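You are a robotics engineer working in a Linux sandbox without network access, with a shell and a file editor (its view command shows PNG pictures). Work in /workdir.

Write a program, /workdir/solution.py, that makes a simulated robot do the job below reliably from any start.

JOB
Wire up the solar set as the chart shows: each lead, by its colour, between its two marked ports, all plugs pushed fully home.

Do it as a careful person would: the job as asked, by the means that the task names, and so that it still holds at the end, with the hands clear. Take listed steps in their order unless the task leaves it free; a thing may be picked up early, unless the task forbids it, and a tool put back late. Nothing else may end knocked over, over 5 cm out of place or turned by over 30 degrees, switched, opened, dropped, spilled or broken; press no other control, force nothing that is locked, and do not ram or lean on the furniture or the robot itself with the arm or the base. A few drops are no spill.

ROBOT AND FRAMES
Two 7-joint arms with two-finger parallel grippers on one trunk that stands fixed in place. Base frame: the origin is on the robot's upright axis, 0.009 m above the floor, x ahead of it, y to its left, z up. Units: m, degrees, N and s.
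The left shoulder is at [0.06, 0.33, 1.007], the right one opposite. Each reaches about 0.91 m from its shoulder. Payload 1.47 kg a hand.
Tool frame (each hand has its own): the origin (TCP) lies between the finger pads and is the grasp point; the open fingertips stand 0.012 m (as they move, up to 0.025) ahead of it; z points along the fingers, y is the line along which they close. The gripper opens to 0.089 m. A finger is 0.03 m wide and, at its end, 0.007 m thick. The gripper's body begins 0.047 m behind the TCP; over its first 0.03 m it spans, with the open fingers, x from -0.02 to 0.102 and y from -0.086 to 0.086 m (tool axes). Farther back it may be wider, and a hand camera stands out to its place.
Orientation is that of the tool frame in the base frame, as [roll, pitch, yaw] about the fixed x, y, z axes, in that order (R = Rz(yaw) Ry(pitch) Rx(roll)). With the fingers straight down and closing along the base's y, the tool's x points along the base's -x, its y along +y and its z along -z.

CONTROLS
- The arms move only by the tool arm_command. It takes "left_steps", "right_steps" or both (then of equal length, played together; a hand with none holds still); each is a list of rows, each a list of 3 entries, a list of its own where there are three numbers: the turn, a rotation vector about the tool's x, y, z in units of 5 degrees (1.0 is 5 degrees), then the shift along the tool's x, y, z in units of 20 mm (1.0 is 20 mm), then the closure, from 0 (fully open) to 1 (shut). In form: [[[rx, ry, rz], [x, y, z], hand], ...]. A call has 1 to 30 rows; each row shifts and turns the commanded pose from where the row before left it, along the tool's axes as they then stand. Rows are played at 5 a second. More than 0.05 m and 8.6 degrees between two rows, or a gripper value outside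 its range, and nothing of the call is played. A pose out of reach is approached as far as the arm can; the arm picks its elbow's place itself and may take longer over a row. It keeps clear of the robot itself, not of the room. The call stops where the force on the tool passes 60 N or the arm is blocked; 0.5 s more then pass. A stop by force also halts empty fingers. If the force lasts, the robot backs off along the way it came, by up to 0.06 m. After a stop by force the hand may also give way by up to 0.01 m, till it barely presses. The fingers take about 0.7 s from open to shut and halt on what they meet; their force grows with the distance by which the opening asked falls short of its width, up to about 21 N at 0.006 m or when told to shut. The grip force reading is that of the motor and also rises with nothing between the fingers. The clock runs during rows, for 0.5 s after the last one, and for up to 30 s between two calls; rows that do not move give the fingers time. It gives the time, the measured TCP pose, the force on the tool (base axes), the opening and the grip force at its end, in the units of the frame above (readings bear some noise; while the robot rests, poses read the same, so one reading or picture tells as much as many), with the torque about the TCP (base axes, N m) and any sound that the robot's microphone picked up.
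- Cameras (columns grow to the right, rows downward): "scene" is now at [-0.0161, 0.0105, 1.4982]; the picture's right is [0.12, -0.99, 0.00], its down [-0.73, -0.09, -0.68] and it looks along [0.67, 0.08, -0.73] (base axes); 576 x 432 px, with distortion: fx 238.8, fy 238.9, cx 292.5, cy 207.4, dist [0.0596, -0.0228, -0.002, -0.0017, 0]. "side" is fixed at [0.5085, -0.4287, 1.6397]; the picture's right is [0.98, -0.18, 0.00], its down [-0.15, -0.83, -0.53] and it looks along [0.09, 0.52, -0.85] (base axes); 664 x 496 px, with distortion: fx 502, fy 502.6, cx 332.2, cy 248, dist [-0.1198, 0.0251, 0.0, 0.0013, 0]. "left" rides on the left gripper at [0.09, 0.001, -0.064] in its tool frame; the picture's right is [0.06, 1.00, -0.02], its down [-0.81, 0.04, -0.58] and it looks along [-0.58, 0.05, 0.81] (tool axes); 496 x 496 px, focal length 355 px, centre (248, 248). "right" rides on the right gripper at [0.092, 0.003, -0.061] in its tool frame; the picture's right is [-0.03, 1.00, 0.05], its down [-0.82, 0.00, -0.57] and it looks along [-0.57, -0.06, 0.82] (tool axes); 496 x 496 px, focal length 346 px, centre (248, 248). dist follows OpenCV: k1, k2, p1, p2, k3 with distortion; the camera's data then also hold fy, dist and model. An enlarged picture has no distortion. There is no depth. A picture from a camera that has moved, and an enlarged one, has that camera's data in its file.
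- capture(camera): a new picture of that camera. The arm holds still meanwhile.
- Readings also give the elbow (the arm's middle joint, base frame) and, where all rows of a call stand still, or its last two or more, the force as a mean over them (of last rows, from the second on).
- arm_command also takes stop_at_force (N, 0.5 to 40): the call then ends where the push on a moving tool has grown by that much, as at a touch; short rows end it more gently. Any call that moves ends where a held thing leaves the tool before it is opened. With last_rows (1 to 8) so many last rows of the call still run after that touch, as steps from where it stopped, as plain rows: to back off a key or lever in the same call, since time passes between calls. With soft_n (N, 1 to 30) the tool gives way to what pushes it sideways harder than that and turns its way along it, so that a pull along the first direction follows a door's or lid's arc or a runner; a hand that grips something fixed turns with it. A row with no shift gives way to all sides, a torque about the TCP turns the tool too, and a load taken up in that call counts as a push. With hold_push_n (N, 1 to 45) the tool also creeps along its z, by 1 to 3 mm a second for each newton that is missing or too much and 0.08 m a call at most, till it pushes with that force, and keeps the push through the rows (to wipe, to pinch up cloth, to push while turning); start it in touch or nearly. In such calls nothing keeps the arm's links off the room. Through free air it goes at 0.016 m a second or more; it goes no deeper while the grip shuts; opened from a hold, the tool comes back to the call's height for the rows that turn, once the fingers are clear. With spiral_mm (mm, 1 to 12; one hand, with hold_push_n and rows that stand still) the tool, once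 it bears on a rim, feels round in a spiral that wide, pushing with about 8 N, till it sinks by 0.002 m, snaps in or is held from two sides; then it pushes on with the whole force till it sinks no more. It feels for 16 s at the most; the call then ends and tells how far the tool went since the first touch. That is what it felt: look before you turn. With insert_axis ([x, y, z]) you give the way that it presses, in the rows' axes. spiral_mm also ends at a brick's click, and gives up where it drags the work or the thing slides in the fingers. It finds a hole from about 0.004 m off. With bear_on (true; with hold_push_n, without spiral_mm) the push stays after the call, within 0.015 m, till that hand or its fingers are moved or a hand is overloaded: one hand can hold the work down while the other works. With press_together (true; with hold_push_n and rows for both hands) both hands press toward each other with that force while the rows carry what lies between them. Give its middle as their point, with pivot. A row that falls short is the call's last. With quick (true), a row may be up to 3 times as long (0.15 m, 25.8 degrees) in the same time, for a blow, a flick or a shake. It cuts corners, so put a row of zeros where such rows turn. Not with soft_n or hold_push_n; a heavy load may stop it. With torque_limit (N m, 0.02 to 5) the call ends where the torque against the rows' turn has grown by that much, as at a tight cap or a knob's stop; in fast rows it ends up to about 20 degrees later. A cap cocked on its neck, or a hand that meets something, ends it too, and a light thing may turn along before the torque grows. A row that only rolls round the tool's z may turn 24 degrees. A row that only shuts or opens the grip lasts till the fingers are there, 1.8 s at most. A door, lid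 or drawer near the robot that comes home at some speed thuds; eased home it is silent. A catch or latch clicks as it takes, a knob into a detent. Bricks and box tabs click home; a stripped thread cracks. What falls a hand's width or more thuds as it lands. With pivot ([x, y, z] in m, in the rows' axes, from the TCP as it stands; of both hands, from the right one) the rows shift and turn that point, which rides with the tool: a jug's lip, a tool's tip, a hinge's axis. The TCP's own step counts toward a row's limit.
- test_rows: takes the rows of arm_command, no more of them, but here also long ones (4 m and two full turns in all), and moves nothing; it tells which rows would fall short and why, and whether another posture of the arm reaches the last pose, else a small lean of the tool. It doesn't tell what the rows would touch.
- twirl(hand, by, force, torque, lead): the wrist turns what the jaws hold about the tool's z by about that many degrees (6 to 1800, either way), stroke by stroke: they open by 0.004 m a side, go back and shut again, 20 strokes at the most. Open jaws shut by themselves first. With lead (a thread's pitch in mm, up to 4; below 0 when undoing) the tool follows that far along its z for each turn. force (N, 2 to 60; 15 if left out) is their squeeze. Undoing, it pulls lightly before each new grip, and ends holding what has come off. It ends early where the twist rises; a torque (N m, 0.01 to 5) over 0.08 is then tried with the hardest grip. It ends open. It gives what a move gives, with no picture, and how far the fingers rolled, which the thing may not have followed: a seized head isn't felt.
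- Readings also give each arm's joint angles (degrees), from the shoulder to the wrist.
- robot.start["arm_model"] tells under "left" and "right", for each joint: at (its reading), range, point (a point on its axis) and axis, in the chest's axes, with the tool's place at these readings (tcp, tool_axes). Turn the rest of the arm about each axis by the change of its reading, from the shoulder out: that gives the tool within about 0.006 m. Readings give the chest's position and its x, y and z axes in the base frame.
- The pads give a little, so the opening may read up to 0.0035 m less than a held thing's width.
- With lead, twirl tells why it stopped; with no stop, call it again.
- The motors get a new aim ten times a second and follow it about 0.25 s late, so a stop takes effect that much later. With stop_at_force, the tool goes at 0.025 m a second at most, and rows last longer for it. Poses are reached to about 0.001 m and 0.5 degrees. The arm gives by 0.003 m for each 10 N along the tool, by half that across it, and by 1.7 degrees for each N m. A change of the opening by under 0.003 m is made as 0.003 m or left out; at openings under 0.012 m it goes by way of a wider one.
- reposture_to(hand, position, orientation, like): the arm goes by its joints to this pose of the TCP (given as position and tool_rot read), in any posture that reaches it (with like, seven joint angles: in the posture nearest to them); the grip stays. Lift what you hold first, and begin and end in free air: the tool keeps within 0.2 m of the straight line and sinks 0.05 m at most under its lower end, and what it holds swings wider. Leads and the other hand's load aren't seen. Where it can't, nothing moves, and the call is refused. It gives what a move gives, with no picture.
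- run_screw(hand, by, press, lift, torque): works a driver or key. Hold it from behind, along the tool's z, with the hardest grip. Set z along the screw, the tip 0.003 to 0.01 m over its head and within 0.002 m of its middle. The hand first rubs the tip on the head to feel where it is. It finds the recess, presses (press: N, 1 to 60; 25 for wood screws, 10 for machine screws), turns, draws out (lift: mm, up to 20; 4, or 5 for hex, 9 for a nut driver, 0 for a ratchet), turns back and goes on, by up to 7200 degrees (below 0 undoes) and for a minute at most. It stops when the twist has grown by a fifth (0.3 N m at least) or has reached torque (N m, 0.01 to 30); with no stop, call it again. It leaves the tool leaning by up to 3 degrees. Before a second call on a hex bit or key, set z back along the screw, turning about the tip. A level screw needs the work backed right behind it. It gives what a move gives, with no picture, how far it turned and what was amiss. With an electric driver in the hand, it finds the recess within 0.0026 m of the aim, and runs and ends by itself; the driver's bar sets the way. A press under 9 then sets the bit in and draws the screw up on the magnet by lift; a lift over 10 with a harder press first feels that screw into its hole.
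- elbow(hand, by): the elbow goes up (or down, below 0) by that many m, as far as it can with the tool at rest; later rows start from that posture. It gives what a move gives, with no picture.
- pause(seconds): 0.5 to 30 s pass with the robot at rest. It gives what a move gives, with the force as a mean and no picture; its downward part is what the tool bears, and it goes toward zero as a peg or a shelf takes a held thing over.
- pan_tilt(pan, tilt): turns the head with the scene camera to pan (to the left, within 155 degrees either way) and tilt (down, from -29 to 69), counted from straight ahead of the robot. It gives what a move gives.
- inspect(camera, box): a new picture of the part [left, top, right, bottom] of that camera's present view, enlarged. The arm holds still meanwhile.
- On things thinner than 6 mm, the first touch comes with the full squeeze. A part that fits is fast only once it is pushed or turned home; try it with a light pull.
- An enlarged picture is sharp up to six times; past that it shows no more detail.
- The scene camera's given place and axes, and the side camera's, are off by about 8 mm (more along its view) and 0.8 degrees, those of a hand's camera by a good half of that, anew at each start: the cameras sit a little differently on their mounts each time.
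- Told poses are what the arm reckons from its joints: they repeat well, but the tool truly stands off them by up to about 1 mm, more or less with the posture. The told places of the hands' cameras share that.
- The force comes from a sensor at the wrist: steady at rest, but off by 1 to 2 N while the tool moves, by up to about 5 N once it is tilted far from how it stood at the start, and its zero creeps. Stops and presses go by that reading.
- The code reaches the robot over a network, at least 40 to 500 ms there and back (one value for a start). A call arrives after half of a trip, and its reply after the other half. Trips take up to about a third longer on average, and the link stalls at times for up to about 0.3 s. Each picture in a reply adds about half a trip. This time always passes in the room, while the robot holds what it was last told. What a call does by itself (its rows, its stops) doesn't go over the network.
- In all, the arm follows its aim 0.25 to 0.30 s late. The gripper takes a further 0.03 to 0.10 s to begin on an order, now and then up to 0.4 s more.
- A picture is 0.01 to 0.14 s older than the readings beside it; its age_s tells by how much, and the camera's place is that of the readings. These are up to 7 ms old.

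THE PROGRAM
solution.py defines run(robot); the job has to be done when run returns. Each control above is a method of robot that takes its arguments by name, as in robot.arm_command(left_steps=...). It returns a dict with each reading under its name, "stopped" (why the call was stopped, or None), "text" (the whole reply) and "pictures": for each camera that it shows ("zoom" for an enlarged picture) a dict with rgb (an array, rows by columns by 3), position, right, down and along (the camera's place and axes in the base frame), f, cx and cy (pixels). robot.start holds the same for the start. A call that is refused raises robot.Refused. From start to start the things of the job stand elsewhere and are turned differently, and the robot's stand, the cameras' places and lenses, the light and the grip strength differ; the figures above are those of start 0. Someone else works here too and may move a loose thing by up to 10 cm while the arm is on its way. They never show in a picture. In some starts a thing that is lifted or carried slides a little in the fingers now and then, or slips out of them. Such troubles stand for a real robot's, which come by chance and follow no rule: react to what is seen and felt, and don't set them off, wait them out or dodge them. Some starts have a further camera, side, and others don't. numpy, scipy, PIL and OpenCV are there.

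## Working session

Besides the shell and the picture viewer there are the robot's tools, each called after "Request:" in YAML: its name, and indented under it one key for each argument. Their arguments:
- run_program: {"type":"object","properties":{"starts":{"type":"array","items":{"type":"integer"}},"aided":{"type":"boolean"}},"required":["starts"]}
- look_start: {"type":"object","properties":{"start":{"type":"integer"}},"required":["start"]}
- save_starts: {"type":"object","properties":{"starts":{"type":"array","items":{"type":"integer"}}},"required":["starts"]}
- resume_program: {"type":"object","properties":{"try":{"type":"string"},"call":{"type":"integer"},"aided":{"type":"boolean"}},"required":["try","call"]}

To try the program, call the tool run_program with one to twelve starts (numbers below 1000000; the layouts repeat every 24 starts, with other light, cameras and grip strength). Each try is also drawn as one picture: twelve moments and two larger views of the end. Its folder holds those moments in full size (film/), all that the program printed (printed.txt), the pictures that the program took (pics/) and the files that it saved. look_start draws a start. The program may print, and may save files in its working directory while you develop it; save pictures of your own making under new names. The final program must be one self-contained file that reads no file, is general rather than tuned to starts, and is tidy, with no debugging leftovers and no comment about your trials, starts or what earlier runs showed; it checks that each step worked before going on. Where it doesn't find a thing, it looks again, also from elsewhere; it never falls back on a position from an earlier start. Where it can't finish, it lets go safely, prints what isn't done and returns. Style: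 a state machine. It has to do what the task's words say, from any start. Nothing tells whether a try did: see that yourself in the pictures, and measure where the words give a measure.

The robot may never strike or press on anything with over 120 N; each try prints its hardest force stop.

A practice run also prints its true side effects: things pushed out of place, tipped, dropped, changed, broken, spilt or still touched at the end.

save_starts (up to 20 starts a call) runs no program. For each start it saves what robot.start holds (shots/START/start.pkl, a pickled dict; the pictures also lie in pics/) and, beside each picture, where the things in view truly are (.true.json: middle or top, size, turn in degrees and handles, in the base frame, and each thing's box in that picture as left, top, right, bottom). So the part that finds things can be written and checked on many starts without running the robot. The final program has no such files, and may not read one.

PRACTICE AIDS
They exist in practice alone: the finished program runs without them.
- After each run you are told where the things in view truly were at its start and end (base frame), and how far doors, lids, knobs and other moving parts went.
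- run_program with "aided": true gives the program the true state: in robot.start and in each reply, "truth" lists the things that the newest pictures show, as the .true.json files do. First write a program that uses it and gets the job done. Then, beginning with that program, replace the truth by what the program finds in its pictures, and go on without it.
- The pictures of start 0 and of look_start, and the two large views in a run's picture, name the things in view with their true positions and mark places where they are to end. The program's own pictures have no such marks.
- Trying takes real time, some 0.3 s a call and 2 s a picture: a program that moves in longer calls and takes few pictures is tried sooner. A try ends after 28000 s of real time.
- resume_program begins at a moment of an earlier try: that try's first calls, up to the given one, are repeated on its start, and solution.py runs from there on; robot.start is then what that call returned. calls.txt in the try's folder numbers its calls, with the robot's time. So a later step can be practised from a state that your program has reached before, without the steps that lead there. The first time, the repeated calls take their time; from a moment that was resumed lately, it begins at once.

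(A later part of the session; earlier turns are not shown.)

```bash
cd /workdir && sed -n 1021,1500p solution.py
```

```text
        cells = np.unique(np.round(points / 0.008), axis=0, return_inverse=True)[1].ravel()
        points = np.stack([np.bincount(cells, column) / np.bincount(cells) for column in points.T], 1)
        gaps = np.linalg.norm(points[:, None] - points, axis=-1)
        pieces = csgraph.connected_components(gaps < 0.15, directed=False)[1]
        keep = pieces == np.bincount(pieces).argmax()
        points, gaps = points[keep], gaps[keep][:, keep]
        ways, steps = csgraph.dijkstra(gaps * (1 + gaps / 0.04), directed=False, return_predecessors=True)
        given = [np.linalg.norm(points - end, axis=1).argmin() for end in ends]
        first = given[0] if given else ways.max(1).argmax()
        path = given[1:] or [ways[first].argmax()]
        while path[-1] != first:
            path.append(steps[first, path[-1]])
        line = points[path[::-1]]
        run = np.append(0, np.cumsum(np.linalg.norm(np.diff(line, axis=0), axis=1)))
        even = np.stack([np.interp(np.arange(0, run[-1], CORD_STEP), run, column) for column in line.T], 1)
        return ndimage.gaussian_filter1d(even, 1.2, axis=0, mode='nearest')

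    def hanging_cord(self, colour, sockets, plugs):
        """Points along a lead from the first of the sockets that it hangs from; redraws it where it truly is."""
        line = self.cord(colour, sockets[0])
        run = np.arange(len(line)) * CORD_STEP
        rise = np.interp(np.minimum(run, run[::-1]) if len(sockets) == 2 else run, (0, 0.05, 0.15), (0.032, 0.025, 0))
        line = line + (self.eye - line) * (rise / (self.eye[2] - line[:, 2]))[:, None]
        self.layers[colour] = np.max([self.sheet.stroke(np.vstack([sockets[0], line, *sockets[1:]]), 3 * MM)] + [
            self.sheet.stroke(plug.point(np.array([-8 * MM, 8 * MM])), plug.width) for plug in plugs], 0)
        for point in line[rise > 5 * MM]:
            self.hanging = np.maximum(self.hanging, self.sheet.stroke([point, point], 0.04))
        return line


# ---------------------------------------------------------------- the bench and its survey

TILT = 45.0                 # of the fingers, when a plug is held for plugging in
PORT_RISE = 39 * MM         # of the ports over the table, until the table has been touched
DEVICE_HEIGHTS = {'SOLAR PANEL': 0.08, 'CHARGE CONTROLLER': 0.11, 'HOUSE BATTERY': 0.115,
                  'WEATHER RADIO': 0.19, 'CAMP LANTERN': 0.19, 'CABIN FAN': 0.19}

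# Heading against the row, tilt, roll, distance, and the port's place in the picture.
CALIBRATION_LOOKS = [(0, 45, 0, 0.22, -24, -26), (-35, 45, 0, 0.20, -24, -26), (-30, 62, 15, 0.22, 20, -24),
                     (0, 62, 0, 0.25, 0, 2), (0, 62, 0, 0.22, 0, -27), (30, 62, -15, 0.22, -20, -24),
                     (35, 45, 0, 0.20, 24, -26), (0, 45, 0, 0.22, 24, -26), (0, 36, 0, 0.24, 0, -29)]
PORT_LOOKS = [(0, 45, 0, 0.20, 24, -27), (0, 45, 0, 0.20, -24, -27), (0, 55, 0, 0.21, 0, -27),
              (20, 55, 0, 0.24, -20, -24), (-20, 55, 0, 0.24, 20, -24)]


class Bench:
    """The robot at the table: knows the ports, and moves the arms about in the free air."""

    def __init__(self, robot):
        self.robot = robot
        self.head = Camera(robot, 'scene')
        self.gaze = list(robot.start['head pan, tilt'])
        self.arms = [Arm(robot, 'left'), Arm(robot, 'right')]
        self.sightings = {arm: [] for arm in self.arms}
        self.calibrations = {arm: itertools.count() for arm in self.arms}
        self.ports = []
        self.middle = self.head.whole.on_plane(self.head.whole.centre, UP * WORK_HEIGHT)
        self.heading = heading_of(self.middle)
        self.table = WORK_HEIGHT - PORT_RISE
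        self.table_edges = None     # right, left and front
        self.obstacles = None       # boxes that the hands keep clear of
        self.touches = []           # heights at which the fingers have met the table

    def spot(self, left, out, up=0.0):
        """The point that far left of the row's middle, out from the faces and over the table."""
        return at_height(self.middle + leftward(self.heading) * left - ahead(self.heading) * out, self.table + up)

    def left_of(self, points):
        return (points - self.middle) @ leftward(self.heading)

    def out_of(self, points):
        return (self.middle - points) @ ahead(self.heading)

    def in_row_measures(self, points):
        return np.stack([self.left_of(points), self.out_of(points), points[..., 2] - self.table], -1)

    def boxes(self):
        """Lowest and highest (left, out, up) of each device and of each plug that is in its port."""
        boxes = []
        for device, height in DEVICE_HEIGHTS.items():
            lefts, outs, _ = self.in_row_measures(np.array([p.point for p in self.ports if p.device == device])).T
            boxes.append([(lefts.min() - 0.036, -0.1, 0), (lefts.max() + 0.036, outs.mean(), height)])
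            if device == 'SOLAR PANEL':
                boxes.append([(lefts.min() - 0.085, -0.15, 0), (lefts.max() + 0.085, -0.03, 0.21)])
        for port in self.ports:
            if port.filled:
                boxes.append(self.in_row_measures(port.point) + [(-0.008, 0, -0.006), (0.008, 0.034, 0.006)])
        return np.array(boxes)

    def gap_to_devices(self, points):
        """The gap between some points and the devices, their plugs and the chart behind them."""
        points = self.in_row_measures(points)[:, None]
        low, high = self.obstacles.transpose(1, 0, 2)
        beyond = np.maximum(low - points, points - high)
        gaps = np.linalg.norm(np.maximum(beyond, 0), axis=-1) + np.minimum(beyond.max(-1), 0)
        return float(min(gaps.min(), points[..., 1].min() + 0.14))

    def clearance(self, position, axes, opening):
        return self.gap_to_devices(position + hand_outline(opening) @ axes.T)

    def wrist_passes(self, arm, poses):
        wrists = np.array([arm.wrist_at(*pose) for pose in poses])
        return min(self.gap_to_devices(wrists), wrists[:, 2].min() - self.table - 0.02) > 0.045

    def front_margin(self, points):
        return self.table_edges[2] - self.out_of(points)

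    def table_margin(self, points):
        """How far points lie inside the table's edges."""
        right, left, _ = self.table_edges
        lefts = self.left_of(points)
        return np.minimum(np.minimum(lefts - right, left - lefts), self.front_margin(points))

    def top_view(self, views, middle, width, depth, step, sought=None):
        sheet = Sheet(middle, -leftward(self.heading), -ahead(self.heading), width, depth, step)
        eye, blind = views[0].origin, np.zeros(sheet.shape, np.uint8)
        for low, high in self.obstacles[self.obstacles[:, 1, 2] > middle[2] - self.table + 0.02]:
            high[2] = min(high[2], eye[2] - self.table - 0.02)
            corners = np.array([self.spot(*corner) for corner in itertools.product(*zip(low, high + MM))])
            shadow = eye + (corners - eye) * (middle[2] - eye[2]) / (corners[:, 2:] - eye[2])
            cv2.fillConvexPoly(blind, cv2.convexHull(np.int32(sheet.cell(shadow))), 1)
        return TopView(sheet, views, (blind == 0) & (self.table_margin(sheet.points) > 0), sought)

    def survey(self):
        """The whole table in front of the devices, as the head sees it with the arms out of the way."""
        for arm in self.arms:
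            self.park(arm)
        self.head.capture()
        views = [self.head.enlarge_about(self.spot(left, 0.1), 0.17) for left in (0.39, 0.13, -0.13, -0.39)]
        self.table_edges = self.table_edges or self.find_table_edges(views)
        return self.top_view(views, self.spot(0, 0.09, 5 * MM), 1.1, 0.28, MM)

    def survey_by_hand(self, left):
        """One stretch of the table, as a hand's camera sees it from above."""
        middle = self.spot(left, 0.08)
        arm = min(self.arms, key=lambda arm: level_distance(arm.kinematics.shoulder, middle))
        self.hover(arm, middle, tool_axes(self.heading, 15), 0.42)
        views = [arm.camera.enlarge_about(self.spot(left + side, 0.08), 0.14) for side in (0.13, -0.13)]
        return self.top_view(views, self.spot(0, 0.09, 5 * MM), 1.1, 0.28, MM)

    def find_table_edges(self, views):
        """Where the table's even shade ends to the right, to the left and in front."""
        sheet = Sheet(self.spot(0, 0.16), leftward(self.heading), -ahead(self.heading), 1.16, 0.28, 2 * MM)
        grey = sheet.draw(views)[0].mean(-1)
        light = np.log(cv2.medianBlur(np.uint8(grey), 15) + 5.0)
        lefts, outs = self.left_of(sheet.points[0]), self.out_of(sheet.points[:, 0])
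        along_row, outward = np.median(light[outs < 0.15], 0), np.median(light[:, np.abs(lefts) < 0.35], 1)
        far_side = np.median(grey[outs < 0.06], 0)
        along_row -= far_side < 0.6 * ndimage.median_filter(far_side, 21)      # a dark slit before the next table

        def edge(profile, places, beyond, unseen):
            steps = places[(np.abs(np.gradient(profile)) > 0.035) & (places > beyond)]
            return min(steps, default=unseen) - 4 * MM

        half = edge(along_row, np.abs(lefts), 0.41, lefts.max()) - 0.01     # the row stands about in the middle
        edges = -edge(along_row, -lefts, 0.41, half), edge(along_row, lefts, 0.41, half)
        return *edges, edge(outward, outs, 0.12, outs.max())

    def hover(self, arm, point, axes, least_height):
        """Brings a hand's camera straight over a point, with the hand as nearly in these axes as it can be."""
        spot = point + ahead(self.heading) * min(self.out_of(point) - 0.03, 0)
        toward = heading_of(point - arm.kinematics.shoulder)
        others = [tool_axes(toward + turn, tilt) for turn in (0, 45, -45, 90, -90) for tilt in (52, 22)]
        for choice in [axes] + sorted(others, key=lambda other: np.linalg.norm(turn_between(axes, other))):
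            for height in least_height + np.arange(4) * 0.04:
                stand = at_height(spot, self.table + height) - choice @ arm.camera.mount_origin
                if self.clearance(stand, choice, FULL_OPENING) > 0.012:
                    break
            if arm.kinematics.comfort(stand, choice) > 0 and self.fly(arm, stand, choice):
                return
        raise Setback(f'the {arm.name} hand cannot get over the lead')

    def look_down(self, arm, colour, point, axes, height=0.23):
        """A close view from above of the lead that is thought to be at a point."""
        self.hover(arm, point, axes, height)
        view = arm.camera.enlarge_about(point, 0.07)
        return self.top_view([view], point + UP * MM, 0.12, 0.12, 0.35 * MM, colour)

    def parking_poses(self, arm, targets):
        """High poses for an idle arm; first those that leave the head's view of the targets free."""
        eye = self.head.whole.origin
        sights = np.array([unit(target - eye) for target in targets])
        poses = []
        for swing in (20, 10, 35, 0, 50):
            position = at_height(arm.kinematics.shoulder + ahead(arm.side * swing) * 0.41, 1.27)
            axes = tool_axes(arm.side * swing, 30)
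            angles = arm.kinematics.elbow_up_angles(position, axes)
            if angles is not None:
                joints = np.vstack([arm.kinematics.forward(np.radians(angles))[2][[0, 2, 5, 6]], position])
                links = np.vstack([np.linspace(a, b, 5)[1:] for a, b in zip(joints, joints[1:])]) - eye
                gap = np.sqrt(np.min(np.sum(links ** 2, 1)[:, None] - (links @ sights.T) ** 2))
                poses.append((min(gap, 0.11), position, axes))
        return [pose[1:] for pose in sorted(poses, key=lambda pose: -pose[0])]

    def rise(self, arm):
        """Takes the hand up and away from the devices."""
        if arm.aim[2] < self.table + 0.24:
            back = ahead(self.heading) * np.clip(0.09 - self.out_of(arm.aim), 0, 0.06)
            low = at_height(arm.aim - back / 3, max(arm.aim[2], self.table + 0.09))
            arm.follow([(low, arm.aim_axes), (at_height(arm.aim - back, self.table + 0.25), arm.aim_axes)], 0.015)

    def park(self, arm, targets=None):
        if arm.parked and targets is None:
            return
        self.rise(arm)
        usual = [self.spot(left, out) for left in (-0.47, 0, 0.52) for out in (0, 0.2)]
        poses = self.parking_poses(arm, targets or usual)
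        if not any(arm.reposture(*pose) for pose in poses):
            arm.follow([(at_height(arm.aim, max(arm.aim[2], 1.1)), arm.aim_axes), poses[0]])
            arm.reposture(*poses[0])
        arm.parked = targets is None

    def way_to(self, arm, position, axes, opening):
        """Poses that lead an empty hand to a pose, high enough to pass the devices."""
        for lift in (None, 0.12, 0.16, 0.2, 0.26):
            way = [(position, axes)]
            if lift:
                height = max(arm.aim[2], position[2], self.table + lift)
                way = [(at_height(arm.aim, height), arm.aim_axes), (at_height(position, height), axes)] + way
            gaps = [self.clearance(*pose, opening) for pose in arm.rows(way, 0.02, 10)[1]]
            if min(gaps) >= min(0.015, gaps[0], gaps[-1]):
                break
        return way

    def fly(self, arm, position, axes, opening=FULL_OPENING, onward=()):
        """Takes an empty hand to a pose over the table, in a posture that also reaches the onward poses."""
        if arm.kinematics.spare_reach(position, axes) < 3 * MM:
            return False
        for other in self.arms:
            if other is not arm:
                self.park(other)
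        if abs(arm.width - opening) > 2 * MM:
            arm.set_opening(opening)
        parked = arm.aim[2] > self.table + 0.4
        for posture_at in ([] if parked else [None]) + [(position, axes), *onward[-1:]]:
            if posture_at:
                self.rise(arm)
                above = posture_at[0] - ahead(self.heading) * max(0.06 - self.out_of(posture_at[0]), 0)
                arm.reposture(at_height(above, max(above[2], self.table + 0.29)), posture_at[1])
            way = self.way_to(arm, position, axes, opening)
            poses = way + list(onward)
            if (self.wrist_passes(arm, poses) and arm.can_follow(poses) and arm.follow(way)
                    and self.wrist_passes(arm, poses[len(way) - 1:])):
                return bool(np.linalg.norm(arm.position - position) < 6 * MM)
        return False

    def turn_head(self, pan, tilt):
        self.robot.pan_tilt(pan=float(pan), tilt=float(tilt))

    def find_ports(self):
        for pan, tilt, sight in ((0, 0, None), (0, 5, -0.4), (0, -5, 0.4), (30, 0, None), (-30, 0, None)):
            if pan or tilt:
                self.turn_head(self.gaze[0] + pan, self.gaze[1] + tilt)
            for arm in self.arms:
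                self.park(arm, sight and [self.spot(sight, 0)])
            for middle, heading in guess_rows(self.head.capture()) + [(self.middle, self.heading)]:
                views = [self.head.enlarge_about(middle + leftward(heading) * left, 0.16)
                         for left in (0.36, 0.12, -0.12, -0.36)]
                try:
                    self.ports = name_ports(views, middle, heading)
                except Setback:
                    continue
                self.middle, self.heading = fit_row([port.point for port in self.ports])
                self.obstacles = self.boxes()
                return
        raise Setback('the ports were not found')

    def read_chart(self):
        for radius, up in ((0.3, 0.26), (0.25, 0.26), (0.36, 0.3), (0.28, 0.2)):
            for arm in self.arms:
                if radius != 0.3 or arm.side * self.heading > 20:
                    self.park(arm, [self.spot(left, -0.33, 0.4) for left in (-0.25, -0.1, 0.1, 0.25)])
            self.head.capture()
            try:
                return read_chart(self.head.enlarge_about(self.spot(0, -0.25, up), radius), self.ports)
            except Setback:
                continue
        raise Setback('the chart could not be read')

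    def look_at_port(self, arm, port, look, doubt):
        """Adds a sighting of the port by this hand's camera; tells whether that worked."""
        turn, tilt, roll, distance, right, down = look
        guess = port.as_seen_by.get(arm, port.point)
        toward = np.clip(wrap(heading_of(guess - arm.kinematics.shoulder) - self.heading), -45, 45)
        for give in (0, 0.3, 0.6):
            axes = tool_axes(self.heading + turn + give * (toward - turn), tilt, roll)
            stand = arm.camera.stand_for(guess, axes, distance + give * 0.1, right, down)
            if arm.kinematics.spare_reach(stand, axes) > 0.015:
                break
        if not self.fly(arm, stand, axes):
            return False
        view = arm.camera.enlarge_about(guess, 1.3 * doubt + 0.012)
        pixel = sight_port(view, port, guess, self.heading, doubt)
        if pixel is not None:
            self.sightings[arm].append((port, view, pixel, arm.angles))
        return pixel is not None

    def shows_empty(self, arm, port):
        """Whether the opening of a port that this hand has measured can be seen, with no plug in it."""
        for look in PORT_LOOKS[:2]:
            if self.look_at_port(arm, port, look, 0.006):
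                _, view, pixel, _ = self.sightings[arm].pop()
                if np.linalg.norm(sight_miss(view, pixel, port.place_for(arm), arm.camera.fix)) < 2 * MM:
                    return True
        return False

    def calibrate(self, arm, port, doubt):
        """Finds how this arm's joints and camera truly sit, from looks at two ports out of many poses."""
        sightings = self.sightings[arm] = []
        arm.camera.fix = np.zeros(6)
        for look in ((0, 55, 0, 0.3, 14, -20), (0, 55, 0, 0.3, -14, -20), (20, 55, 0, 0.34, 0, -20),
                     (-20, 55, 0, 0.34, 0, -20)):
            if len(sightings) < 2:
                self.look_at_port(arm, port, look, doubt)
        if len(sightings) < 2:
            raise Setback(f'the {arm.name} hand did not see the port {port}')
        port.as_seen_by[arm] = meeting_point([view.ray(pixel) for _, view, pixel, _ in sightings])
        if np.linalg.norm(port.as_seen_by[arm] - port.point) > 2 * doubt:
            del port.as_seen_by[arm]
            raise Setback(f'the {arm.name} hand mistook the port {port}')
        self.update_row()
        for look in CALIBRATION_LOOKS:
            self.look_at_port(arm, port, look, 0.012)
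        if len(sightings) < 6:
            raise Setback(f'the {arm.name} hand got too few looks at the port {port}')
        self.adjust(arm)
        within_reach = [other for other in self.ports
                        if not other.filled and arm.kinematics.comfort(*socket_pose(self, other)) > 0.02]
        farthest = max(within_reach, key=lambda other: level_distance(other.point, port.point), default=port)
        for look in PORT_LOOKS[:3] + CALIBRATION_LOOKS[1::4]:
            self.look_at_port(arm, farthest, look, 0.014)
        self.adjust(arm)

    def see_to_camera(self, arm):
        """Calibrates a hand's camera unless that is done; each attempt takes another port and seeks it more widely."""
        if len(self.sightings[arm]) < 6:
            attempt = next(self.calibrations[arm])
            by_reach = sorted((port for port in self.ports if not port.filled),
                              key=lambda port: abs(level_distance(port.point, arm.kinematics.shoulder) - 0.7))
            self.calibrate(arm, by_reach[attempt % len(by_reach[:4])], 0.06 if attempt else 0.045)

    def measure(self, arm, port):
        """Measures a port with the hand that is to plug into it."""
        self.see_to_camera(arm)
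        known = len(self.sightings[arm])
        for look, doubt in zip(PORT_LOOKS, (0.014, 0.014, 0.014, 0.03, 0.03)):
            if self.looks_at(arm, port) < 2:
                self.look_at_port(arm, port, look, doubt)
        if len(self.sightings[arm]) > known:
            self.adjust(arm)
        if self.looks_at(arm, port) < 2:
            raise Setback(f'the port {port} could not be measured')

    def looks_at(self, arm, port):
        return sum(seen is port for seen, *_ in self.sightings[arm])

    def adjust(self, arm):
        sightings = self.sightings[arm]
        errors, places, misses = adjust_arm(arm.kinematics, sightings)
        while misses.max() > 1.2 * MM:
            del sightings[misses.argmax()]
            errors, places, misses = adjust_arm(arm.kinematics, sightings)
        if len(sightings) < 6 or np.any(np.abs(errors) > 5 * ARM_DOUBT):
            sightings.clear()
            raise Setback(f'the looks of the {arm.name} hand do not agree')
        arm.camera.fix, arm.joint_errors = errors[:6], errors[6:]
        for port, place in places.items():
            if self.looks_at(arm, port) >= 2:
                port.as_seen_by[arm] = place
        self.update_row()

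    def update_row(self):
        """Brings the head's camera, and the ports that only it has seen, in line with the hands."""
        measured = [port for port in self.ports if port.as_seen_by]
        for port in measured:
            port.point = np.mean(list(port.as_seen_by.values()), 0)
        likely_fix = np.array([8 * MM, 8 * MM, 14 * MM, 0.014, 0.014, 0.014])
        self.head.fix = least_squares(lambda fix: np.concatenate(
            [sight_miss(*port.sighting, port.point, fix) / MM for port in measured] + [fix / likely_fix]),
            np.zeros(6), x_scale=MM).x
        height = np.median([port.point[2] for port in measured])
        for port in self.ports:
            if not port.as_seen_by:
                view, pixel = port.sighting
                port.point = view.correct(self.head.fix).on_plane(pixel, UP * height)
        self.middle, self.heading = fit_row([port.point for port in self.ports])
        self.table = np.median(self.touches or [height - PORT_RISE])
        self.obstacles = self.boxes()


# ---------------------------------------------------------------- planning grips

SHOULDER_LEAD = 24.5 * MM   # of a held plug's body ahead of the heel, so that the toe stays off the face
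HEEL_GAP = 0.5 * MM         # between the heel and the table while the fingers shut
DRAW_BACK = 0.035           # by which a plug is drawn out from under, or off, another lead
SPARE_LENGTH = 0.2          # by which a lead is longer than the way between its ports
BRINK = 8 * MM              # from the table's front edge, within which a lead is about to slide off
CROWDED = 25                # square mm of other leads under the fingers that rule out a grip


@dataclass(eq=False)
class Grip:
    arm: Arm
    position: np.ndarray    # of the TCP with the fingers on the table
    axes: np.ndarray
    opening: float
    cost: float = 0.0
    crowd: float = 0.0      # square mm of other leads under the fingers
    crossed: bool = False   # another lead passes over or under the plug's front
    raised: bool = False    # the fingers are to shut above the cords that lie beside a plug


def socket_pose(bench, port, out=0.0, up=0.0):
    """About where the hand stands with a plug's body that far out from its port and over it."""
    axes = tool_axes(bench.heading, TILT)
    return port.point - ahead(bench.heading) * (SHOULDER_LEAD + out) + UP * (up - 5 * MM) - axes @ HEEL, axes


def plug_pose(bench, plug, skew=0.0):
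    """The hand's pose to take a plug from behind; the pads turn a plug that lies askew to them."""
    axes = tool_axes(plug.heading + skew, TILT)
    heel = plug.point(plug.length / 2 - SHOULDER_LEAD) + leftward(plug.heading) * -4 * MM * np.radians(skew)
    return at_height(heel, bench.table) - axes @ HEEL, axes


def plug_grip(bench, view, arm, plug, port):
    """The best grip with which this arm can take a plug straight to its port, or None."""
    others, width = other_colours(plug.colour), PLUG_SIZES[port.kind][0]
    if plug.colour == 'black':
        width = float(np.clip(plug.width, width, 17 * MM))
    area = functools.partial(view.area, point=plug.middle, heading=plug.heading, alongs=range(-20, -3))
    crossed = area(others, alongs=range(-3, 30), lefts=range(-11, 12)) > 8
    draws = [np.zeros(3), -ahead(plug.heading) * DRAW_BACK][:1 + crossed]
    if min(bench.table_margin(plug.point(-0.01) + draw) for draw in draws) < 2 * MM:
        return None
    beside = int((width + view.smear(plug.middle, leftward(plug.heading), 12 * MM)) / 2 / MM) + 3
    grips = []
    for skew, play in itertools.product((0, 10, -10, 20, -20), (11 * MM, 6.5 * MM)):
        position, axes = plug_pose(bench, plug, skew)
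        opening = width + play + 0.25 * MM * abs(skew)
        poses = [(position + draw, axes) for draw in draws]
        comfort = min(arm.kinematics.comfort(*pose) for pose in poses + [socket_pose(bench, port, -0.015)])
        if comfort > 0 and min(bench.clearance(*pose, opening) for pose in poses) > 3 * MM:
            half = int(opening / 2 / MM) + 8
            crowd = area(others, lefts=range(-half, half + 1)) + sum(
                area([plug.colour], lefts=side) for side in (range(beside, half), range(1 - half, 1 - beside)))
            wedging = abs(skew) / (5 if port.kind == 'usb_a' else 15)
            cost = wedging + (play < 10 * MM) * 0.5 + min(crowd / 20, 3) + crossed + max(0.08 - comfort, 0) * 25
            grips.append(Grip(arm, position, axes, opening, cost, crowd, crossed))
    return min(grips, key=lambda grip: grip.cost, default=None)


def drag_grip(bench, view, arms, colour, point, heading, thickness):
    """The best grip on a lead where it passes a point in this heading, or None.

    Close to the devices the hand only fits in askew; the heels then turn the lead as they shut."""
    if bench.table_margin(point) < 5 * MM:
        return None
    leans, on_plug = [(20, 0), (0, 0), (40, 0), (40, 20), (55, 20)], thickness > 2 * CORD_WIDTH
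    if not on_plug:
        leans += [(45, 35), (45, 45), (55, 45), (55, 55)]
    grips = []
    for turn, side, (tilt, skew) in itertools.product((0, 180), (1, -1), leans):
        way, opening = heading + turn + side * skew, thickness + (13 + skew / 8) * MM
        axes = tool_axes(way, tilt)
        position = at_height(point - axes @ (HEEL if tilt else (HEEL + TOE) / 2), bench.table - (axes @ HEEL)[2])
        if (side < 0 and skew == 0) or bench.clearance(position, axes, opening) < 3 * MM:
            continue
        half = int(opening / 2 / MM) + 9
        under = range(-17, 18, 2) if tilt == 0 else range(-6, 24, 2) if tilt == 20 else range(-10, 14, 2)
        crowd = view.area(other_colours(colour), point, way, under, range(-half, half + 1))
        raised = on_plug and crowd > 10
        unease = min(crowd / 60, 2) + 0.5 + tilt / 30 if raised else min(crowd / 20, 6) + abs(tilt - 20) / 60
        for arm in arms:
            comfort = arm.kinematics.comfort(position, axes)
            awkward = abs(wrap(way - heading_of(point - arm.kinematics.shoulder)))
            cost = unease + (skew / 45) ** 2 + max(0.08 - comfort, 0) * 25 + max(awkward - 90, 0) / 60
            if comfort > 0.01:
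                grips.append(Grip(arm, position, axes, opening, cost, crowd, raised=raised))
    return min(grips, key=lambda grip: grip.cost, default=None)
```

```bash
cd /workdir && sed -n 1501,1960p solution.py
```

```text
def cord_grip(bench, view, colour, cord, index):
    """The best grip of either arm on a cord at one of its points, or None."""
    heading = heading_of(cord[index - 2] - cord[index + 2])
    return drag_grip(bench, view, bench.arms, colour, cord[index], heading, CORD_WIDTH)


def trailed(line, shift):
    """Where the points of a limp cord end up when its last point is drawn along a shift."""
    line = line.copy()
    lengths = np.linalg.norm(np.diff(line, axis=0), axis=1)
    for _ in range(8):
        line[-1] += shift / 8
        for i in range(len(line) - 2, -1, -1):
            line[i] = line[i + 1] + unit(line[i] - line[i + 1]) * lengths[i]
    return line


def hindrance(line, plugs):
    """How much a cord along this line is in the way of the fingers that are to take these plugs."""
    cost = 0.0
    for plug in plugs:
        gaps = np.linalg.norm((line[:, None] - plug.point(np.array([0.005, -0.015, -0.04])))[..., :2], axis=-1).min(0)
        cost += np.max(np.clip(2 - gaps / 0.017, 0, 1) * (1, 1, 0.5))
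    return float(cost)


def resting_cost(bench, view, plug, port):
    """How badly a place suits a plug that is to be taken from there to its port."""
    pose, socket = plug_pose(bench, plug), socket_pose(bench, port)
    comfort = max(min(arm.kinematics.comfort(*pose), arm.kinematics.comfort(*socket) * 10) for arm in bench.arms)
    crowd = view.area(other_colours(plug.colour), plug.middle, plug.heading, range(-28, 33, 3), range(-24, 25, 3))
    return (max(0.018 - bench.clearance(*pose, 0.025), 0) * 150 + max(0.04 - comfort, 0) * 100
            + max(0.045 - bench.table_margin(plug.middle), 0) * 150 + crowd / 70)


def end_plug(colour, line):
    """The plug with which a lead along this line begins."""
    return Plug(colour, line[0] + unit(line[1] - line[0]) * BODY_LENGTH / 2, heading_of(line[0] - line[1]))


def following(line):
    """The share of a sideways move of a cord's first point that each of its points makes."""
    return np.clip(1 - np.arange(len(line)) * CORD_STEP / 0.25, 0, 1)[:, None]


def shoved(line, shift):
    """Where a springy cord ends up when its first point is shifted: it bends sideways, but passes a push on."""
    along = unit(line[min(40, len(line) - 1)] - line[0])
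    push = along * max(shift @ along, 0)
    return line + push + following(line) * (shift - push)


def on_brink(bench, plug, cord):
    """Whether a plug, or the beginning of its cord as far as that is seen, is about to slide off the table."""
    return bench.front_margin(np.vstack([plug.middle, cord[:1]])).min() < BRINK


def nears_edge(bench, line, moved):
    """Whether a move takes a cord to the table's edge, or the plug at its end close to it."""
    margin = np.where(np.arange(len(line)) < len(line) - 8, 0.006, 0.025)
    return np.any(bench.table_margin(moved) < np.minimum(bench.table_margin(line) - 2 * MM, margin))


def best_drag(bench, view, port, tail, rest, tether, others, chance):
    """Cost, shift and turn for the hand that holds the last point of a lead's tail, to bring its plug into the open.

    `rest` is the lead beyond the hold, `tether` the place where that is fast, if it is."""
    hold = tail[-1]
    links = tail[np.unique(np.linspace(0, len(tail) - 1, max(len(tail) // 6, 2)).astype(int))]
    to_port = wrap(bench.heading - heading_of(links[0] - links[1]))
    hindrance_now = hindrance(np.vstack([tail, rest]), others)
    best = (np.inf, np.zeros(3), 0.0)
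    for left, out in itertools.product(np.arange(-0.12, 0.121, 0.03), np.arange(0.055, 0.176, 0.02)):
        goal = at_height(bench.spot(bench.left_of(hold) + left, out), hold[2])
        shift = goal - hold
        if bench.table_margin(goal) < 0.02 or not 0.02 < np.linalg.norm(shift) < 0.135:
            continue
        if tether is not None and level_distance(goal, tether) > max(0.85 * len(rest) * CORD_STEP,
                                                                     level_distance(hold, tether)):
            continue
        limp, beyond = trailed(links, shift), shoved(rest, shift)
        slack = level_distance(beyond[-1], rest[-1])
        if tether is not None:      # the slack has nowhere to go but outward
            share = np.linspace(0, 1, len(rest))[:, None]
            beyond += (rest[-1] - beyond[-1]) * share - ahead(bench.heading) * 0.6 * slack * np.sin(np.pi * share)
        brushed = view.sheet.read(view.hanging, np.linspace(hold, goal, 12)).mean()
        hugging = np.clip((0.045 - bench.out_of(limp)) / 0.03, 0, 1).sum()
        base = (np.linalg.norm(shift) * (6 + 50 * brushed) + 8 * slack + 0.7 * hugging
                + 1.5 * (hindrance(np.vstack([limp, beyond]), others) - hindrance_now) + chance())
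        for turn in (0.0, float(np.clip(to_port, -35, 35))):
            stiff = goal + Rotation.from_euler('z', turn, degrees=True).apply(links - hold)
            swung = beyond + np.radians(turn) * np.cross(UP, beyond - goal) * following(rest)
            if (nears_edge(bench, rest, beyond) or nears_edge(bench, rest, swung)
                    or nears_edge(bench, tail[::-1], shoved(tail[::-1], shift))):
                continue
            cost = base + abs(turn) / 200
            for line in (stiff if len(tail) < 40 else limp, limp if len(tail) > 12 else links + shift):
                plug = end_plug(port.colour, line)
                cost += resting_cost(bench, view, plug, port) / 2 + level_distance(plug.middle, port.point)
            best = min(best, (cost, shift, turn), key=lambda option: option[0])
    return best


def best_clearing(bench, line, index, plug, others, chance):
    """Cost, shift and turn for the hand that holds a lead at one of its points, to take it off another's plug."""
    bulge = np.exp(-0.5 * ((np.arange(len(line)) - index) * CORD_STEP / 0.06) ** 2)[:, None]
    across = heading_of(line[index + 2] - line[index - 2]) + 90
    best = (np.inf, np.zeros(3), 0.0)
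    for turn, length in itertools.product((-30, 0, 30, 150, 180, 210), (0.035, 0.05)):
        shift = ahead(across + turn) * length
        moved = line + bulge * shift
        if bench.out_of(moved[index]) > 0.05 and not nears_edge(bench, line, moved):
            stretch = np.linalg.norm(np.diff(moved, axis=0), axis=1).sum() - (len(line) - 1) * CORD_STEP
            cost = 1.5 * hindrance(moved, [plug]) + hindrance(moved, others) - hindrance(line, others)
            best = min(best, (cost + 30 * max(stretch, 0) + chance(), shift, 0.0), key=lambda option: option[0])
    return best


def hauling_way(bench, view, arm, port, tether, cord):
    """Cost and poses for the open fingers to draw a cord that hangs from the table along its top, past the port."""
    side = np.sign(bench.left_of(port.point) - bench.left_of(tether))
    far = np.clip(bench.left_of(port.point) + side * SPARE_LENGTH, *np.add(bench.table_edges[:2], (0.04, -0.04)))
    options = []
    for hold in cord[(bench.table_margin(cord) > 0.02) & (bench.out_of(cord) > 0.08)][::2]:
        out = bench.out_of(hold)
        for last_out in (out, (out + 0.09) / 2, 0.09):
            corners = [at_height(hold, bench.table), bench.spot(far - side * 0.14, out), bench.spot(far, last_out)]
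            heels = np.vstack([np.linspace(a, b, 5) for a, b in zip(corners, corners[1:])])
            swept = view.sheet.stroke(heels + ahead(bench.heading) * 5 * MM, 0.03)
            cost = sum((swept * view.layers[colour]).sum() for colour in other_colours(port.colour)) / 200
            options.append((cost + 4 * (out + last_out), heels))
    cost, heels = min(options, key=lambda option: option[0], default=(np.inf, []))
    poses, shoulder = [], arm.kinematics.shoulder
    for heel in heels:
        axes = tool_axes(heading_of(heel - shoulder), np.interp(level_distance(heel, shoulder), (0.4, 0.85), (5, 50)))
        poses.append((heel - axes @ HEEL, axes))
        if arm.kinematics.comfort(*poses[-1]) < 0.01 or bench.clearance(*poses[-1], 0.05) < 5 * MM:
            return cost + 20 * level_distance(heel, heels[-1]), poses[:-1]
    return cost, poses


# ---------------------------------------------------------------- the state machine

MOST_ATTEMPTS = 20          # for one port, pulling its lead into the open included
MOST_LOOKS = 8              # for leads that the usual view of the table shows no way to take
USUAL_PUSH = 23.0           # N; a plug that takes more has most likely jammed
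FIRM_PUSH = 30.0            # N, on a plug that is held by its sides and would slip under more
HARDEST_PUSH = 44.0         # N, with the toes behind its body
FLUSH = 0.65 * MM           # the most by which a plug that was home may seem to have come out again
# For each new grip on a plug, the tries: mm left of and over the port, and the most N with which to bear on its rim.
AIMS = [[(0, 0, 15), (0, -2, 13), (0, 2, 13), (2, 0, 13), (-2, 0, 13)],
        [(0, 0, 23), (0, -3.5, 15), (0, 3.5, 15)]]
CAUGHT = 3.5 * MM           # a tip that has got this deep stays in its port
# The leans, in degrees of pitch and roll, for a flat plug that jams in a port's mouth and for any that jams deeper in.
ROLLS = [(0, 9), (0, -9), (0, 0)]
PITCHES = [(8, 0), (13, 0), (0, 0)]


@dataclass(eq=False)
class Errand:
    """The plug that is being dealt with."""
    port: Port
    grip: Grip
    plug: Plug = None
    hold: np.ndarray = None      # where the fingers are to take hold
    dragged: str = ''            # for a drag: the colour of the lead that is to be moved
    drag: tuple = None           # and the shift and turn that it is to get
    haul: list = None            # for a lead that hangs from the table: the hand's way along it
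    shoulder: np.ndarray = None  # of a held plug: the middle of its body's front, in tool axes
    skew: float = 0.0            # and by how many degrees it sits turned between the fingers
    socket: np.ndarray = None    # where the held plug is to meet its port
    missed: bool = False         # its tip has met the rim
    snapped: bool = False        # it has been heard to snap home
    gap: float = 0.0             # between the body of a plug in its port and the device's face
    presses: int = 0             # that the plug has got from behind

    @property
    def arm(self):
        return self.grip.arm

    @property
    def askew(self):
        return abs(self.skew) > 4 or abs(self.shoulder[1]) > 4 * MM


class Wiring:
    """Each state is a method that does one step, checks it and returns the next state."""

    def __init__(self, robot):
        self.bench = Bench(robot)
        self.errand = None
        self.view = None
        self.loose = {}          # for each colour, its plugs that lie on the table
        self.cords = {}          # and, once it is plugged in, its lead from there on
        self.failures = []       # errands that went wrong
        self.crowded = set()     # ports whose plugs have had no room for the fingers since a lead was last moved
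        self.to_check = []       # ports whose plugs are to be looked at next
        self.checked = set()     # ports that have been looked at since a lead was last moved
        self.further_looks = 0
        self.dice = np.random.default_rng(0)

    def run(self):
        state = self.find_ports
        while state:
            try:
                state = state()
            except (Setback, ValueError, LookupError, self.bench.robot.Refused) as setback:
                state = self.state_after(setback) if state != self.finish else None

    def state_after(self, setback):
        """A failed errand is wound up; a view of the table that makes no sense is taken anew."""
        if self.errand:
            return self.recover
        self.further_looks += 1
        if self.view and self.further_looks < MOST_LOOKS:
            return self.survey
        print(f'Giving up: {setback}.')
        return self.finish

    # ------------------------------------------------------------ looking and choosing

    def find_ports(self):
        self.bench.find_ports()
        return self.read_chart

    def read_chart(self):
        self.bench.read_chart()
        return self.measure_row

    def measure_row(self):
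        """Measures the outermost ports from close by, which also lines up the head's camera."""
        bench = self.bench
        by_place = sorted(bench.ports, key=lambda port: bench.left_of(port.point))
        for end in (by_place[:4], by_place[:-5:-1]):
            for port in end:
                pose = socket_pose(bench, port)
                with contextlib.suppress(Setback):
                    bench.measure(max(bench.arms, key=lambda arm: arm.kinematics.comfort(*pose)), port)
                    break
        if not any(port.as_seen_by for port in bench.ports):
            raise Setback('no port could be measured')
        return self.survey

    def survey(self):
        self.errand = None
        return self.take_stock(self.bench.survey())

    def look_again(self):
        """Looks from a hand for a lead that the head has found no way to take."""
        bench = self.bench
        ports = [port for port in bench.ports if not port.filled]
        rounds, which = divmod(self.further_looks, len(ports))
        self.further_looks += 1
        left = np.clip(bench.left_of(ports[which].point) + (0, 0.15, -0.15)[rounds % 3], -0.3, 0.3)
        with contextlib.suppress(Setback):
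            return self.take_stock(bench.survey_by_hand(left))
        return self.survey

    def take_stock(self, view):
        """Finds the leads in a view of the table; a loose plug too many casts doubt on those that are plugged in."""
        self.view = view
        for colour in COLOURS:
            plugs = view.plugs(colour)
            filled = [port for port in self.bench.ports if port.colour == colour and port.filled]
            self.loose[colour] = plugs[:2 - len(filled)]
            if sum(plug.score > 0.85 for plug in plugs) + len(filled) > 2:
                self.to_check += [port for port in filled if port not in self.checked.union(self.to_check)]
            if filled:
                self.cords[colour] = view.hanging_cord(colour, [port.point for port in filled], self.loose[colour])
        return self.next_check if self.to_check else self.choose

    def open_ports(self, colour):
        return [port for port in self.bench.ports if port.colour == colour and not port.filled]

    def partner(self, port):
        return next(other for other in self.bench.ports if other.colour == port.colour and other is not port)

    def lead_ends(self, colour):
        """For each open port of a lead: the port, its plug, and the lead from that end on."""
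        ports, plugs = self.open_ports(colour), self.loose[colour]
        if len(ports) < 2:
            cords = [self.cords[colour][::-1]] * len(ports)
        else:
            tips = [plug.point(BODY_LENGTH / 2) for plug in plugs]
            sure = all(plug.score > 0.75 for plug in plugs)
            cords = [self.view.cord(colour, *tips)] if sure else [self.view.cord(colour, tip) for tip in tips]
            cords = (cords + [cords[0][::-1]])[:2]
        ends = [(plug, cord) if plug else self.unseen_end(colour, cord)
                for plug, cord in itertools.zip_longest(plugs, cords) if plug or len(cord) > 4]
        if colour == 'black' and len(plugs) == 2:
            ports.sort(key=lambda port: PLUG_SIZES[port.kind][0])
            ends.sort(key=lambda end: end[0].width)
        else:
            ports.sort(key=lambda port: self.bench.left_of(port.point))
            ends.sort(key=lambda end: self.bench.left_of(end[0].middle))
        return [(port, *end) for port, end in zip(ports, ends)]

    def unseen_end(self, colour, cord):
        """The likely plug at the beginning of a cord, and the cord with what may hang over the table's edge."""
        if self.bench.table_margin(cord[0]) < 0.015:
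            cord = np.vstack([cord[0] + np.outer(np.arange(12, 0, -1) * CORD_STEP, unit(cord[0] - cord[4])), cord])
        return end_plug(colour, cord[::4]), cord

    def choose(self):
        """Saves a lead from sliding off the table, or frees a cornered plug, or else picks the easiest to plug in."""
        bench, errands = self.bench, []
        for colour in COLOURS:
            ends = self.lead_ends(colour)
            in_peril = len(self.open_ports(colour)) == 2 and any(on_brink(bench, plug, cord) for _, plug, cord in ends)
            for port, plug, cord in (end for end in ends if end[0].attempts < MOST_ATTEMPTS):
                errands += self.edge_errands(port, plug, cord, in_peril) + self.hauling_errands(port, plug, cord)
                errands += (self.plug_errands(port, plug, cord, in_peril)
                            or self.drag_errands(port, plug, cord) + self.clearing_errands(port, plug))
        if errands:
            self.errand = min(errands, key=lambda errand: errand.grip.cost + 0.4 * errand.port.attempts)
            self.errand.port.attempts += 1
            self.checked.clear()
            return self.haul_lead if self.errand.haul else self.drag_lead if self.errand.dragged else self.measure_port
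        hopeful = any(not port.filled and port.attempts < MOST_ATTEMPTS for port in bench.ports)
        if hopeful and self.further_looks < MOST_LOOKS:
            return self.look_again
        self.to_check = sorted((port for port in bench.ports if port.filled and port not in self.checked),
                               key=lambda port: (port.plugged_by.side, bench.left_of(port.point)))
        return self.next_check if self.to_check else self.finish

    def plug_errands(self, port, plug, cord, in_peril):
        """Ways to take a plug straight to its port; once that is done, its lead can no longer fall."""
        errands = []
        if not plug.score and self.bench.table_margin(plug.middle) < 0.015:
            return []
        for arm in self.bench.arms:
            failures = self.failures_at(port, arm, plug.middle)
            grip = failures < 2 and port not in self.crowded and plug_grip(self.bench, self.view, arm, plug, port)
            if grip:
                doubts = 2 * (failures + port.missed_by.count(arm)) + (not self.bench.sightings[arm])
                grip.cost += (-20 if in_peril else self.order_cost(port)) + self.aftermath(port, plug, cord) + doubts
                errands.append(Errand(port, grip, plug, plug.middle))
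        return errands

    def failures_at(self, port, arm, place, dragged=''):
        return sum((errand.port, errand.arm, errand.dragged) == (port, arm, dragged)
                   and level_distance(errand.hold, place) < 0.02 for errand in self.failures)

    def order_cost(self, port):
        """Higher for a lead that will hang around others which are not yet done."""
        low, high = sorted(self.bench.left_of(end.point) for end in (port, self.partner(port)))
        return 6 * len({other.colour for other in self.bench.ports
                        if not other.filled and low < self.bench.left_of(other.point) < high})

    def aftermath(self, port, plug, cord):
        """Higher for a move that shoves slack across the table, buries the other end or covers other plugs."""
        bench, outward, partner = self.bench, -ahead(self.bench.heading), self.partner(port)
        far_end, cost = partner.point, -2.0       # a lead that is fast at one end only may spring off the table
        if not partner.filled and len(cord) > 30:
            links = cord[:14:-4]
            drawn = trailed(links, at_height(port.point + outward * 0.075 - links[-1], 0))
            before, after = (resting_cost(bench, self.view, end_plug(port.colour, line), partner)
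                             for line in (links, drawn))
            slack = level_distance(plug.middle, cord[-1]) - level_distance(port.point + outward * 0.07, cord[-1])
            far_end, cost = drawn[0], 20 * max(slack - 0.05, 0) + 0.5 * np.clip(after - before, 0, 5)
        bow = 0.17 if partner.filled else 0.11
        corners = [port.point, port.point + outward * bow, far_end + outward * bow * partner.filled, far_end]
        t = np.linspace(0, 1, 40)[:, None]
        curve = np.hstack([(1 - t) ** 3, 3 * t * (1 - t) ** 2, 3 * t ** 2 * (1 - t), t ** 3]) @ corners
        return cost + 3.5 * hindrance(curve, self.other_plugs(port.colour))

    def other_plugs(self, *colours):
        return [plug for colour in COLOURS if colour not in colours for plug in self.loose[colour]]

    def chance(self, port):
        """A random cost that grows with the attempts, so that what has not helped is not done over and over."""
        return self.dice.random() * 0.2 * port.attempts

    def drag_errands(self, port, plug, cord):
        """Ways to take hold of a lead near a plug that cannot be taken where it lies, and to move it."""
        bench, partner, chance = self.bench, self.partner(port), functools.partial(self.chance, port)
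        holds = [(cord[:i + 1], heading_of(cord[i - 2] - cord[i + 2]), CORD_WIDTH)
                 for i in range(9 if plug.score else 3, len(cord) - 8, 2) if cord[i, 2] < bench.table + 0.015]
        if len(cord) > 8:
            body = plug.point(np.array([BODY_LENGTH / 2, -2 * MM]))
            holds.insert(0, (body, plug.heading, PLUG_SIZES[port.kind][0]))
        grips = []
        for tail, heading, thickness in holds:
            if len(tail) > 44 and len(grips) > 2:
                break
            grip = drag_grip(bench, self.view, bench.arms, port.colour, tail[-1], heading, thickness)
            if grip:
                grip.cost += 1.2 + len(tail) / 12 + chance()
                grip.cost += 2 * self.failures_at(port, grip.arm, tail[-1], port.colour)
                grips.append((grip, tail))
        cornered = bench.table_margin(plug.middle) < 0 or plug.score and not any(
            plug_grip(bench, self.view, arm, plug, port) for arm in bench.arms)
        errands = []
        for grip, tail in sorted(grips, key=lambda option: option[0].cost)[:3]:
            cost, *drag = best_drag(bench, self.view, port, tail, cord[len(tail) + 1:],
                                    partner.point if partner.filled else None, self.other_plugs(port.colour), chance)
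            if cornered and port.attempts < 5 and grip.crowd < CROWDED:
                grip.cost = (grip.cost + cost) / 5 - 3
            else:
                grip.cost += cost + self.order_cost(port)
            if cost < np.inf:
                errands.append(Errand(port, grip, plug if len(tail) == 2 else None, tail[-1], port.colour, drag))
        return errands

    def clearing_errands(self, port, plug):
        """Ways to move other leads off a plug."""
        bench, chance, errands = self.bench, functools.partial(self.chance, port), []
        for colour in other_colours(port.colour):
            line = self.cords[colour] if len(self.open_ports(colour)) < 2 else self.view.cord(colour)
            if len(line) < 20 or hindrance(line, [plug]) < 1:
                continue
            options = [(cord_grip(bench, self.view, colour, line, i), i) for i in range(10, len(line) - 10, 2)
                       if level_distance(line[i], plug.middle) < 0.07]
            for grip, i in sorted((option for option in options if option[0]), key=lambda option: option[0].cost)[:5]:
                cost, *drag = best_clearing(bench, line, i, plug, self.other_plugs(colour, port.colour), chance)
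                grip.cost += 5 + cost + 2 * self.failures_at(port, grip.arm, line[i], colour) + self.order_cost(port)
                if cost < np.inf:
                    errands.append(Errand(port, grip, None, line[i], colour, drag))
        return errands

    def edge_errands(self, port, plug, cord, in_peril):
        """Ways to draw a loose lead in from the table's front edge, over which it would slide at the next nudge."""
        bench, errands = self.bench, []
        margins, half = bench.front_margin(cord), len(cord) // 2 + 1
        if self.partner(port).filled or len(cord) < 30 or margins[:half].min() > BRINK or port.attempts > 5:
            return []
        urgency = 8 if in_peril else 4 if np.sum(margins < BRINK) * CORD_STEP > 0.08 else 1 - self.order_cost(port)
        shift = ahead(bench.heading) * (0.045 if bench.table_margin(plug.middle) > -0.02 else 0.1)
        for i in (i for i in range(10, half) if 0.01 < margins[i] < 0.02):
            grip = cord_grip(bench, self.view, port.colour, cord, i)
            if grip:
                grip.cost += (2 * hindrance(cord[i - 10:i + 10] + shift, self.other_plugs(port.colour))
                              + 4 * self.failures_at(port, grip.arm, cord[i], port.colour) - urgency)
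                errands.append(Errand(port, grip, None, cord[i], port.colour, (shift, 0.0)))
        return errands

    def hauling_errands(self, port, plug, cord):
        """Ways to fetch the loose end of a lead that hangs down from the table."""
        bench, partner, errands = self.bench, self.partner(port), []
        if not partner.filled or plug.score or bench.table_margin(plug.middle) > 0:
            return []
        hanging = (level_distance(port.point, partner.point) + SPARE_LENGTH
                   - CORD_STEP * np.sum(bench.table_margin(cord) > 0))
        for arm in bench.arms:
            cost, way = hauling_way(bench, self.view, arm, port, partner.point, cord)
            if len(way) > 4:
                cost += self.failures_at(port, arm, way[0][0], port.colour) + self.chance(port) - 18 * hanging
                errands.append(Errand(port, Grip(arm, *way[0], 0.05, cost), None, way[0][0], port.colour, haul=way))
        return errands

    # ------------------------------------------------------------ handling a lead

    def lower_onto(self, grip, onward, highest):
        """Brings the open fingers down until they touch, `highest` over the table at most; gives that height."""
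        bench, arm, way = self.bench, grip.arm, [(grip.position, grip.axes)] + onward
        if not bench.fly(arm, grip.position + UP * 0.05, grip.axes, grip.opening, way):
            raise Setback(f'the {arm.name} arm cannot follow the way')
        if arm.move(grip.position + UP * 0.016, stop_at_force=5):
```

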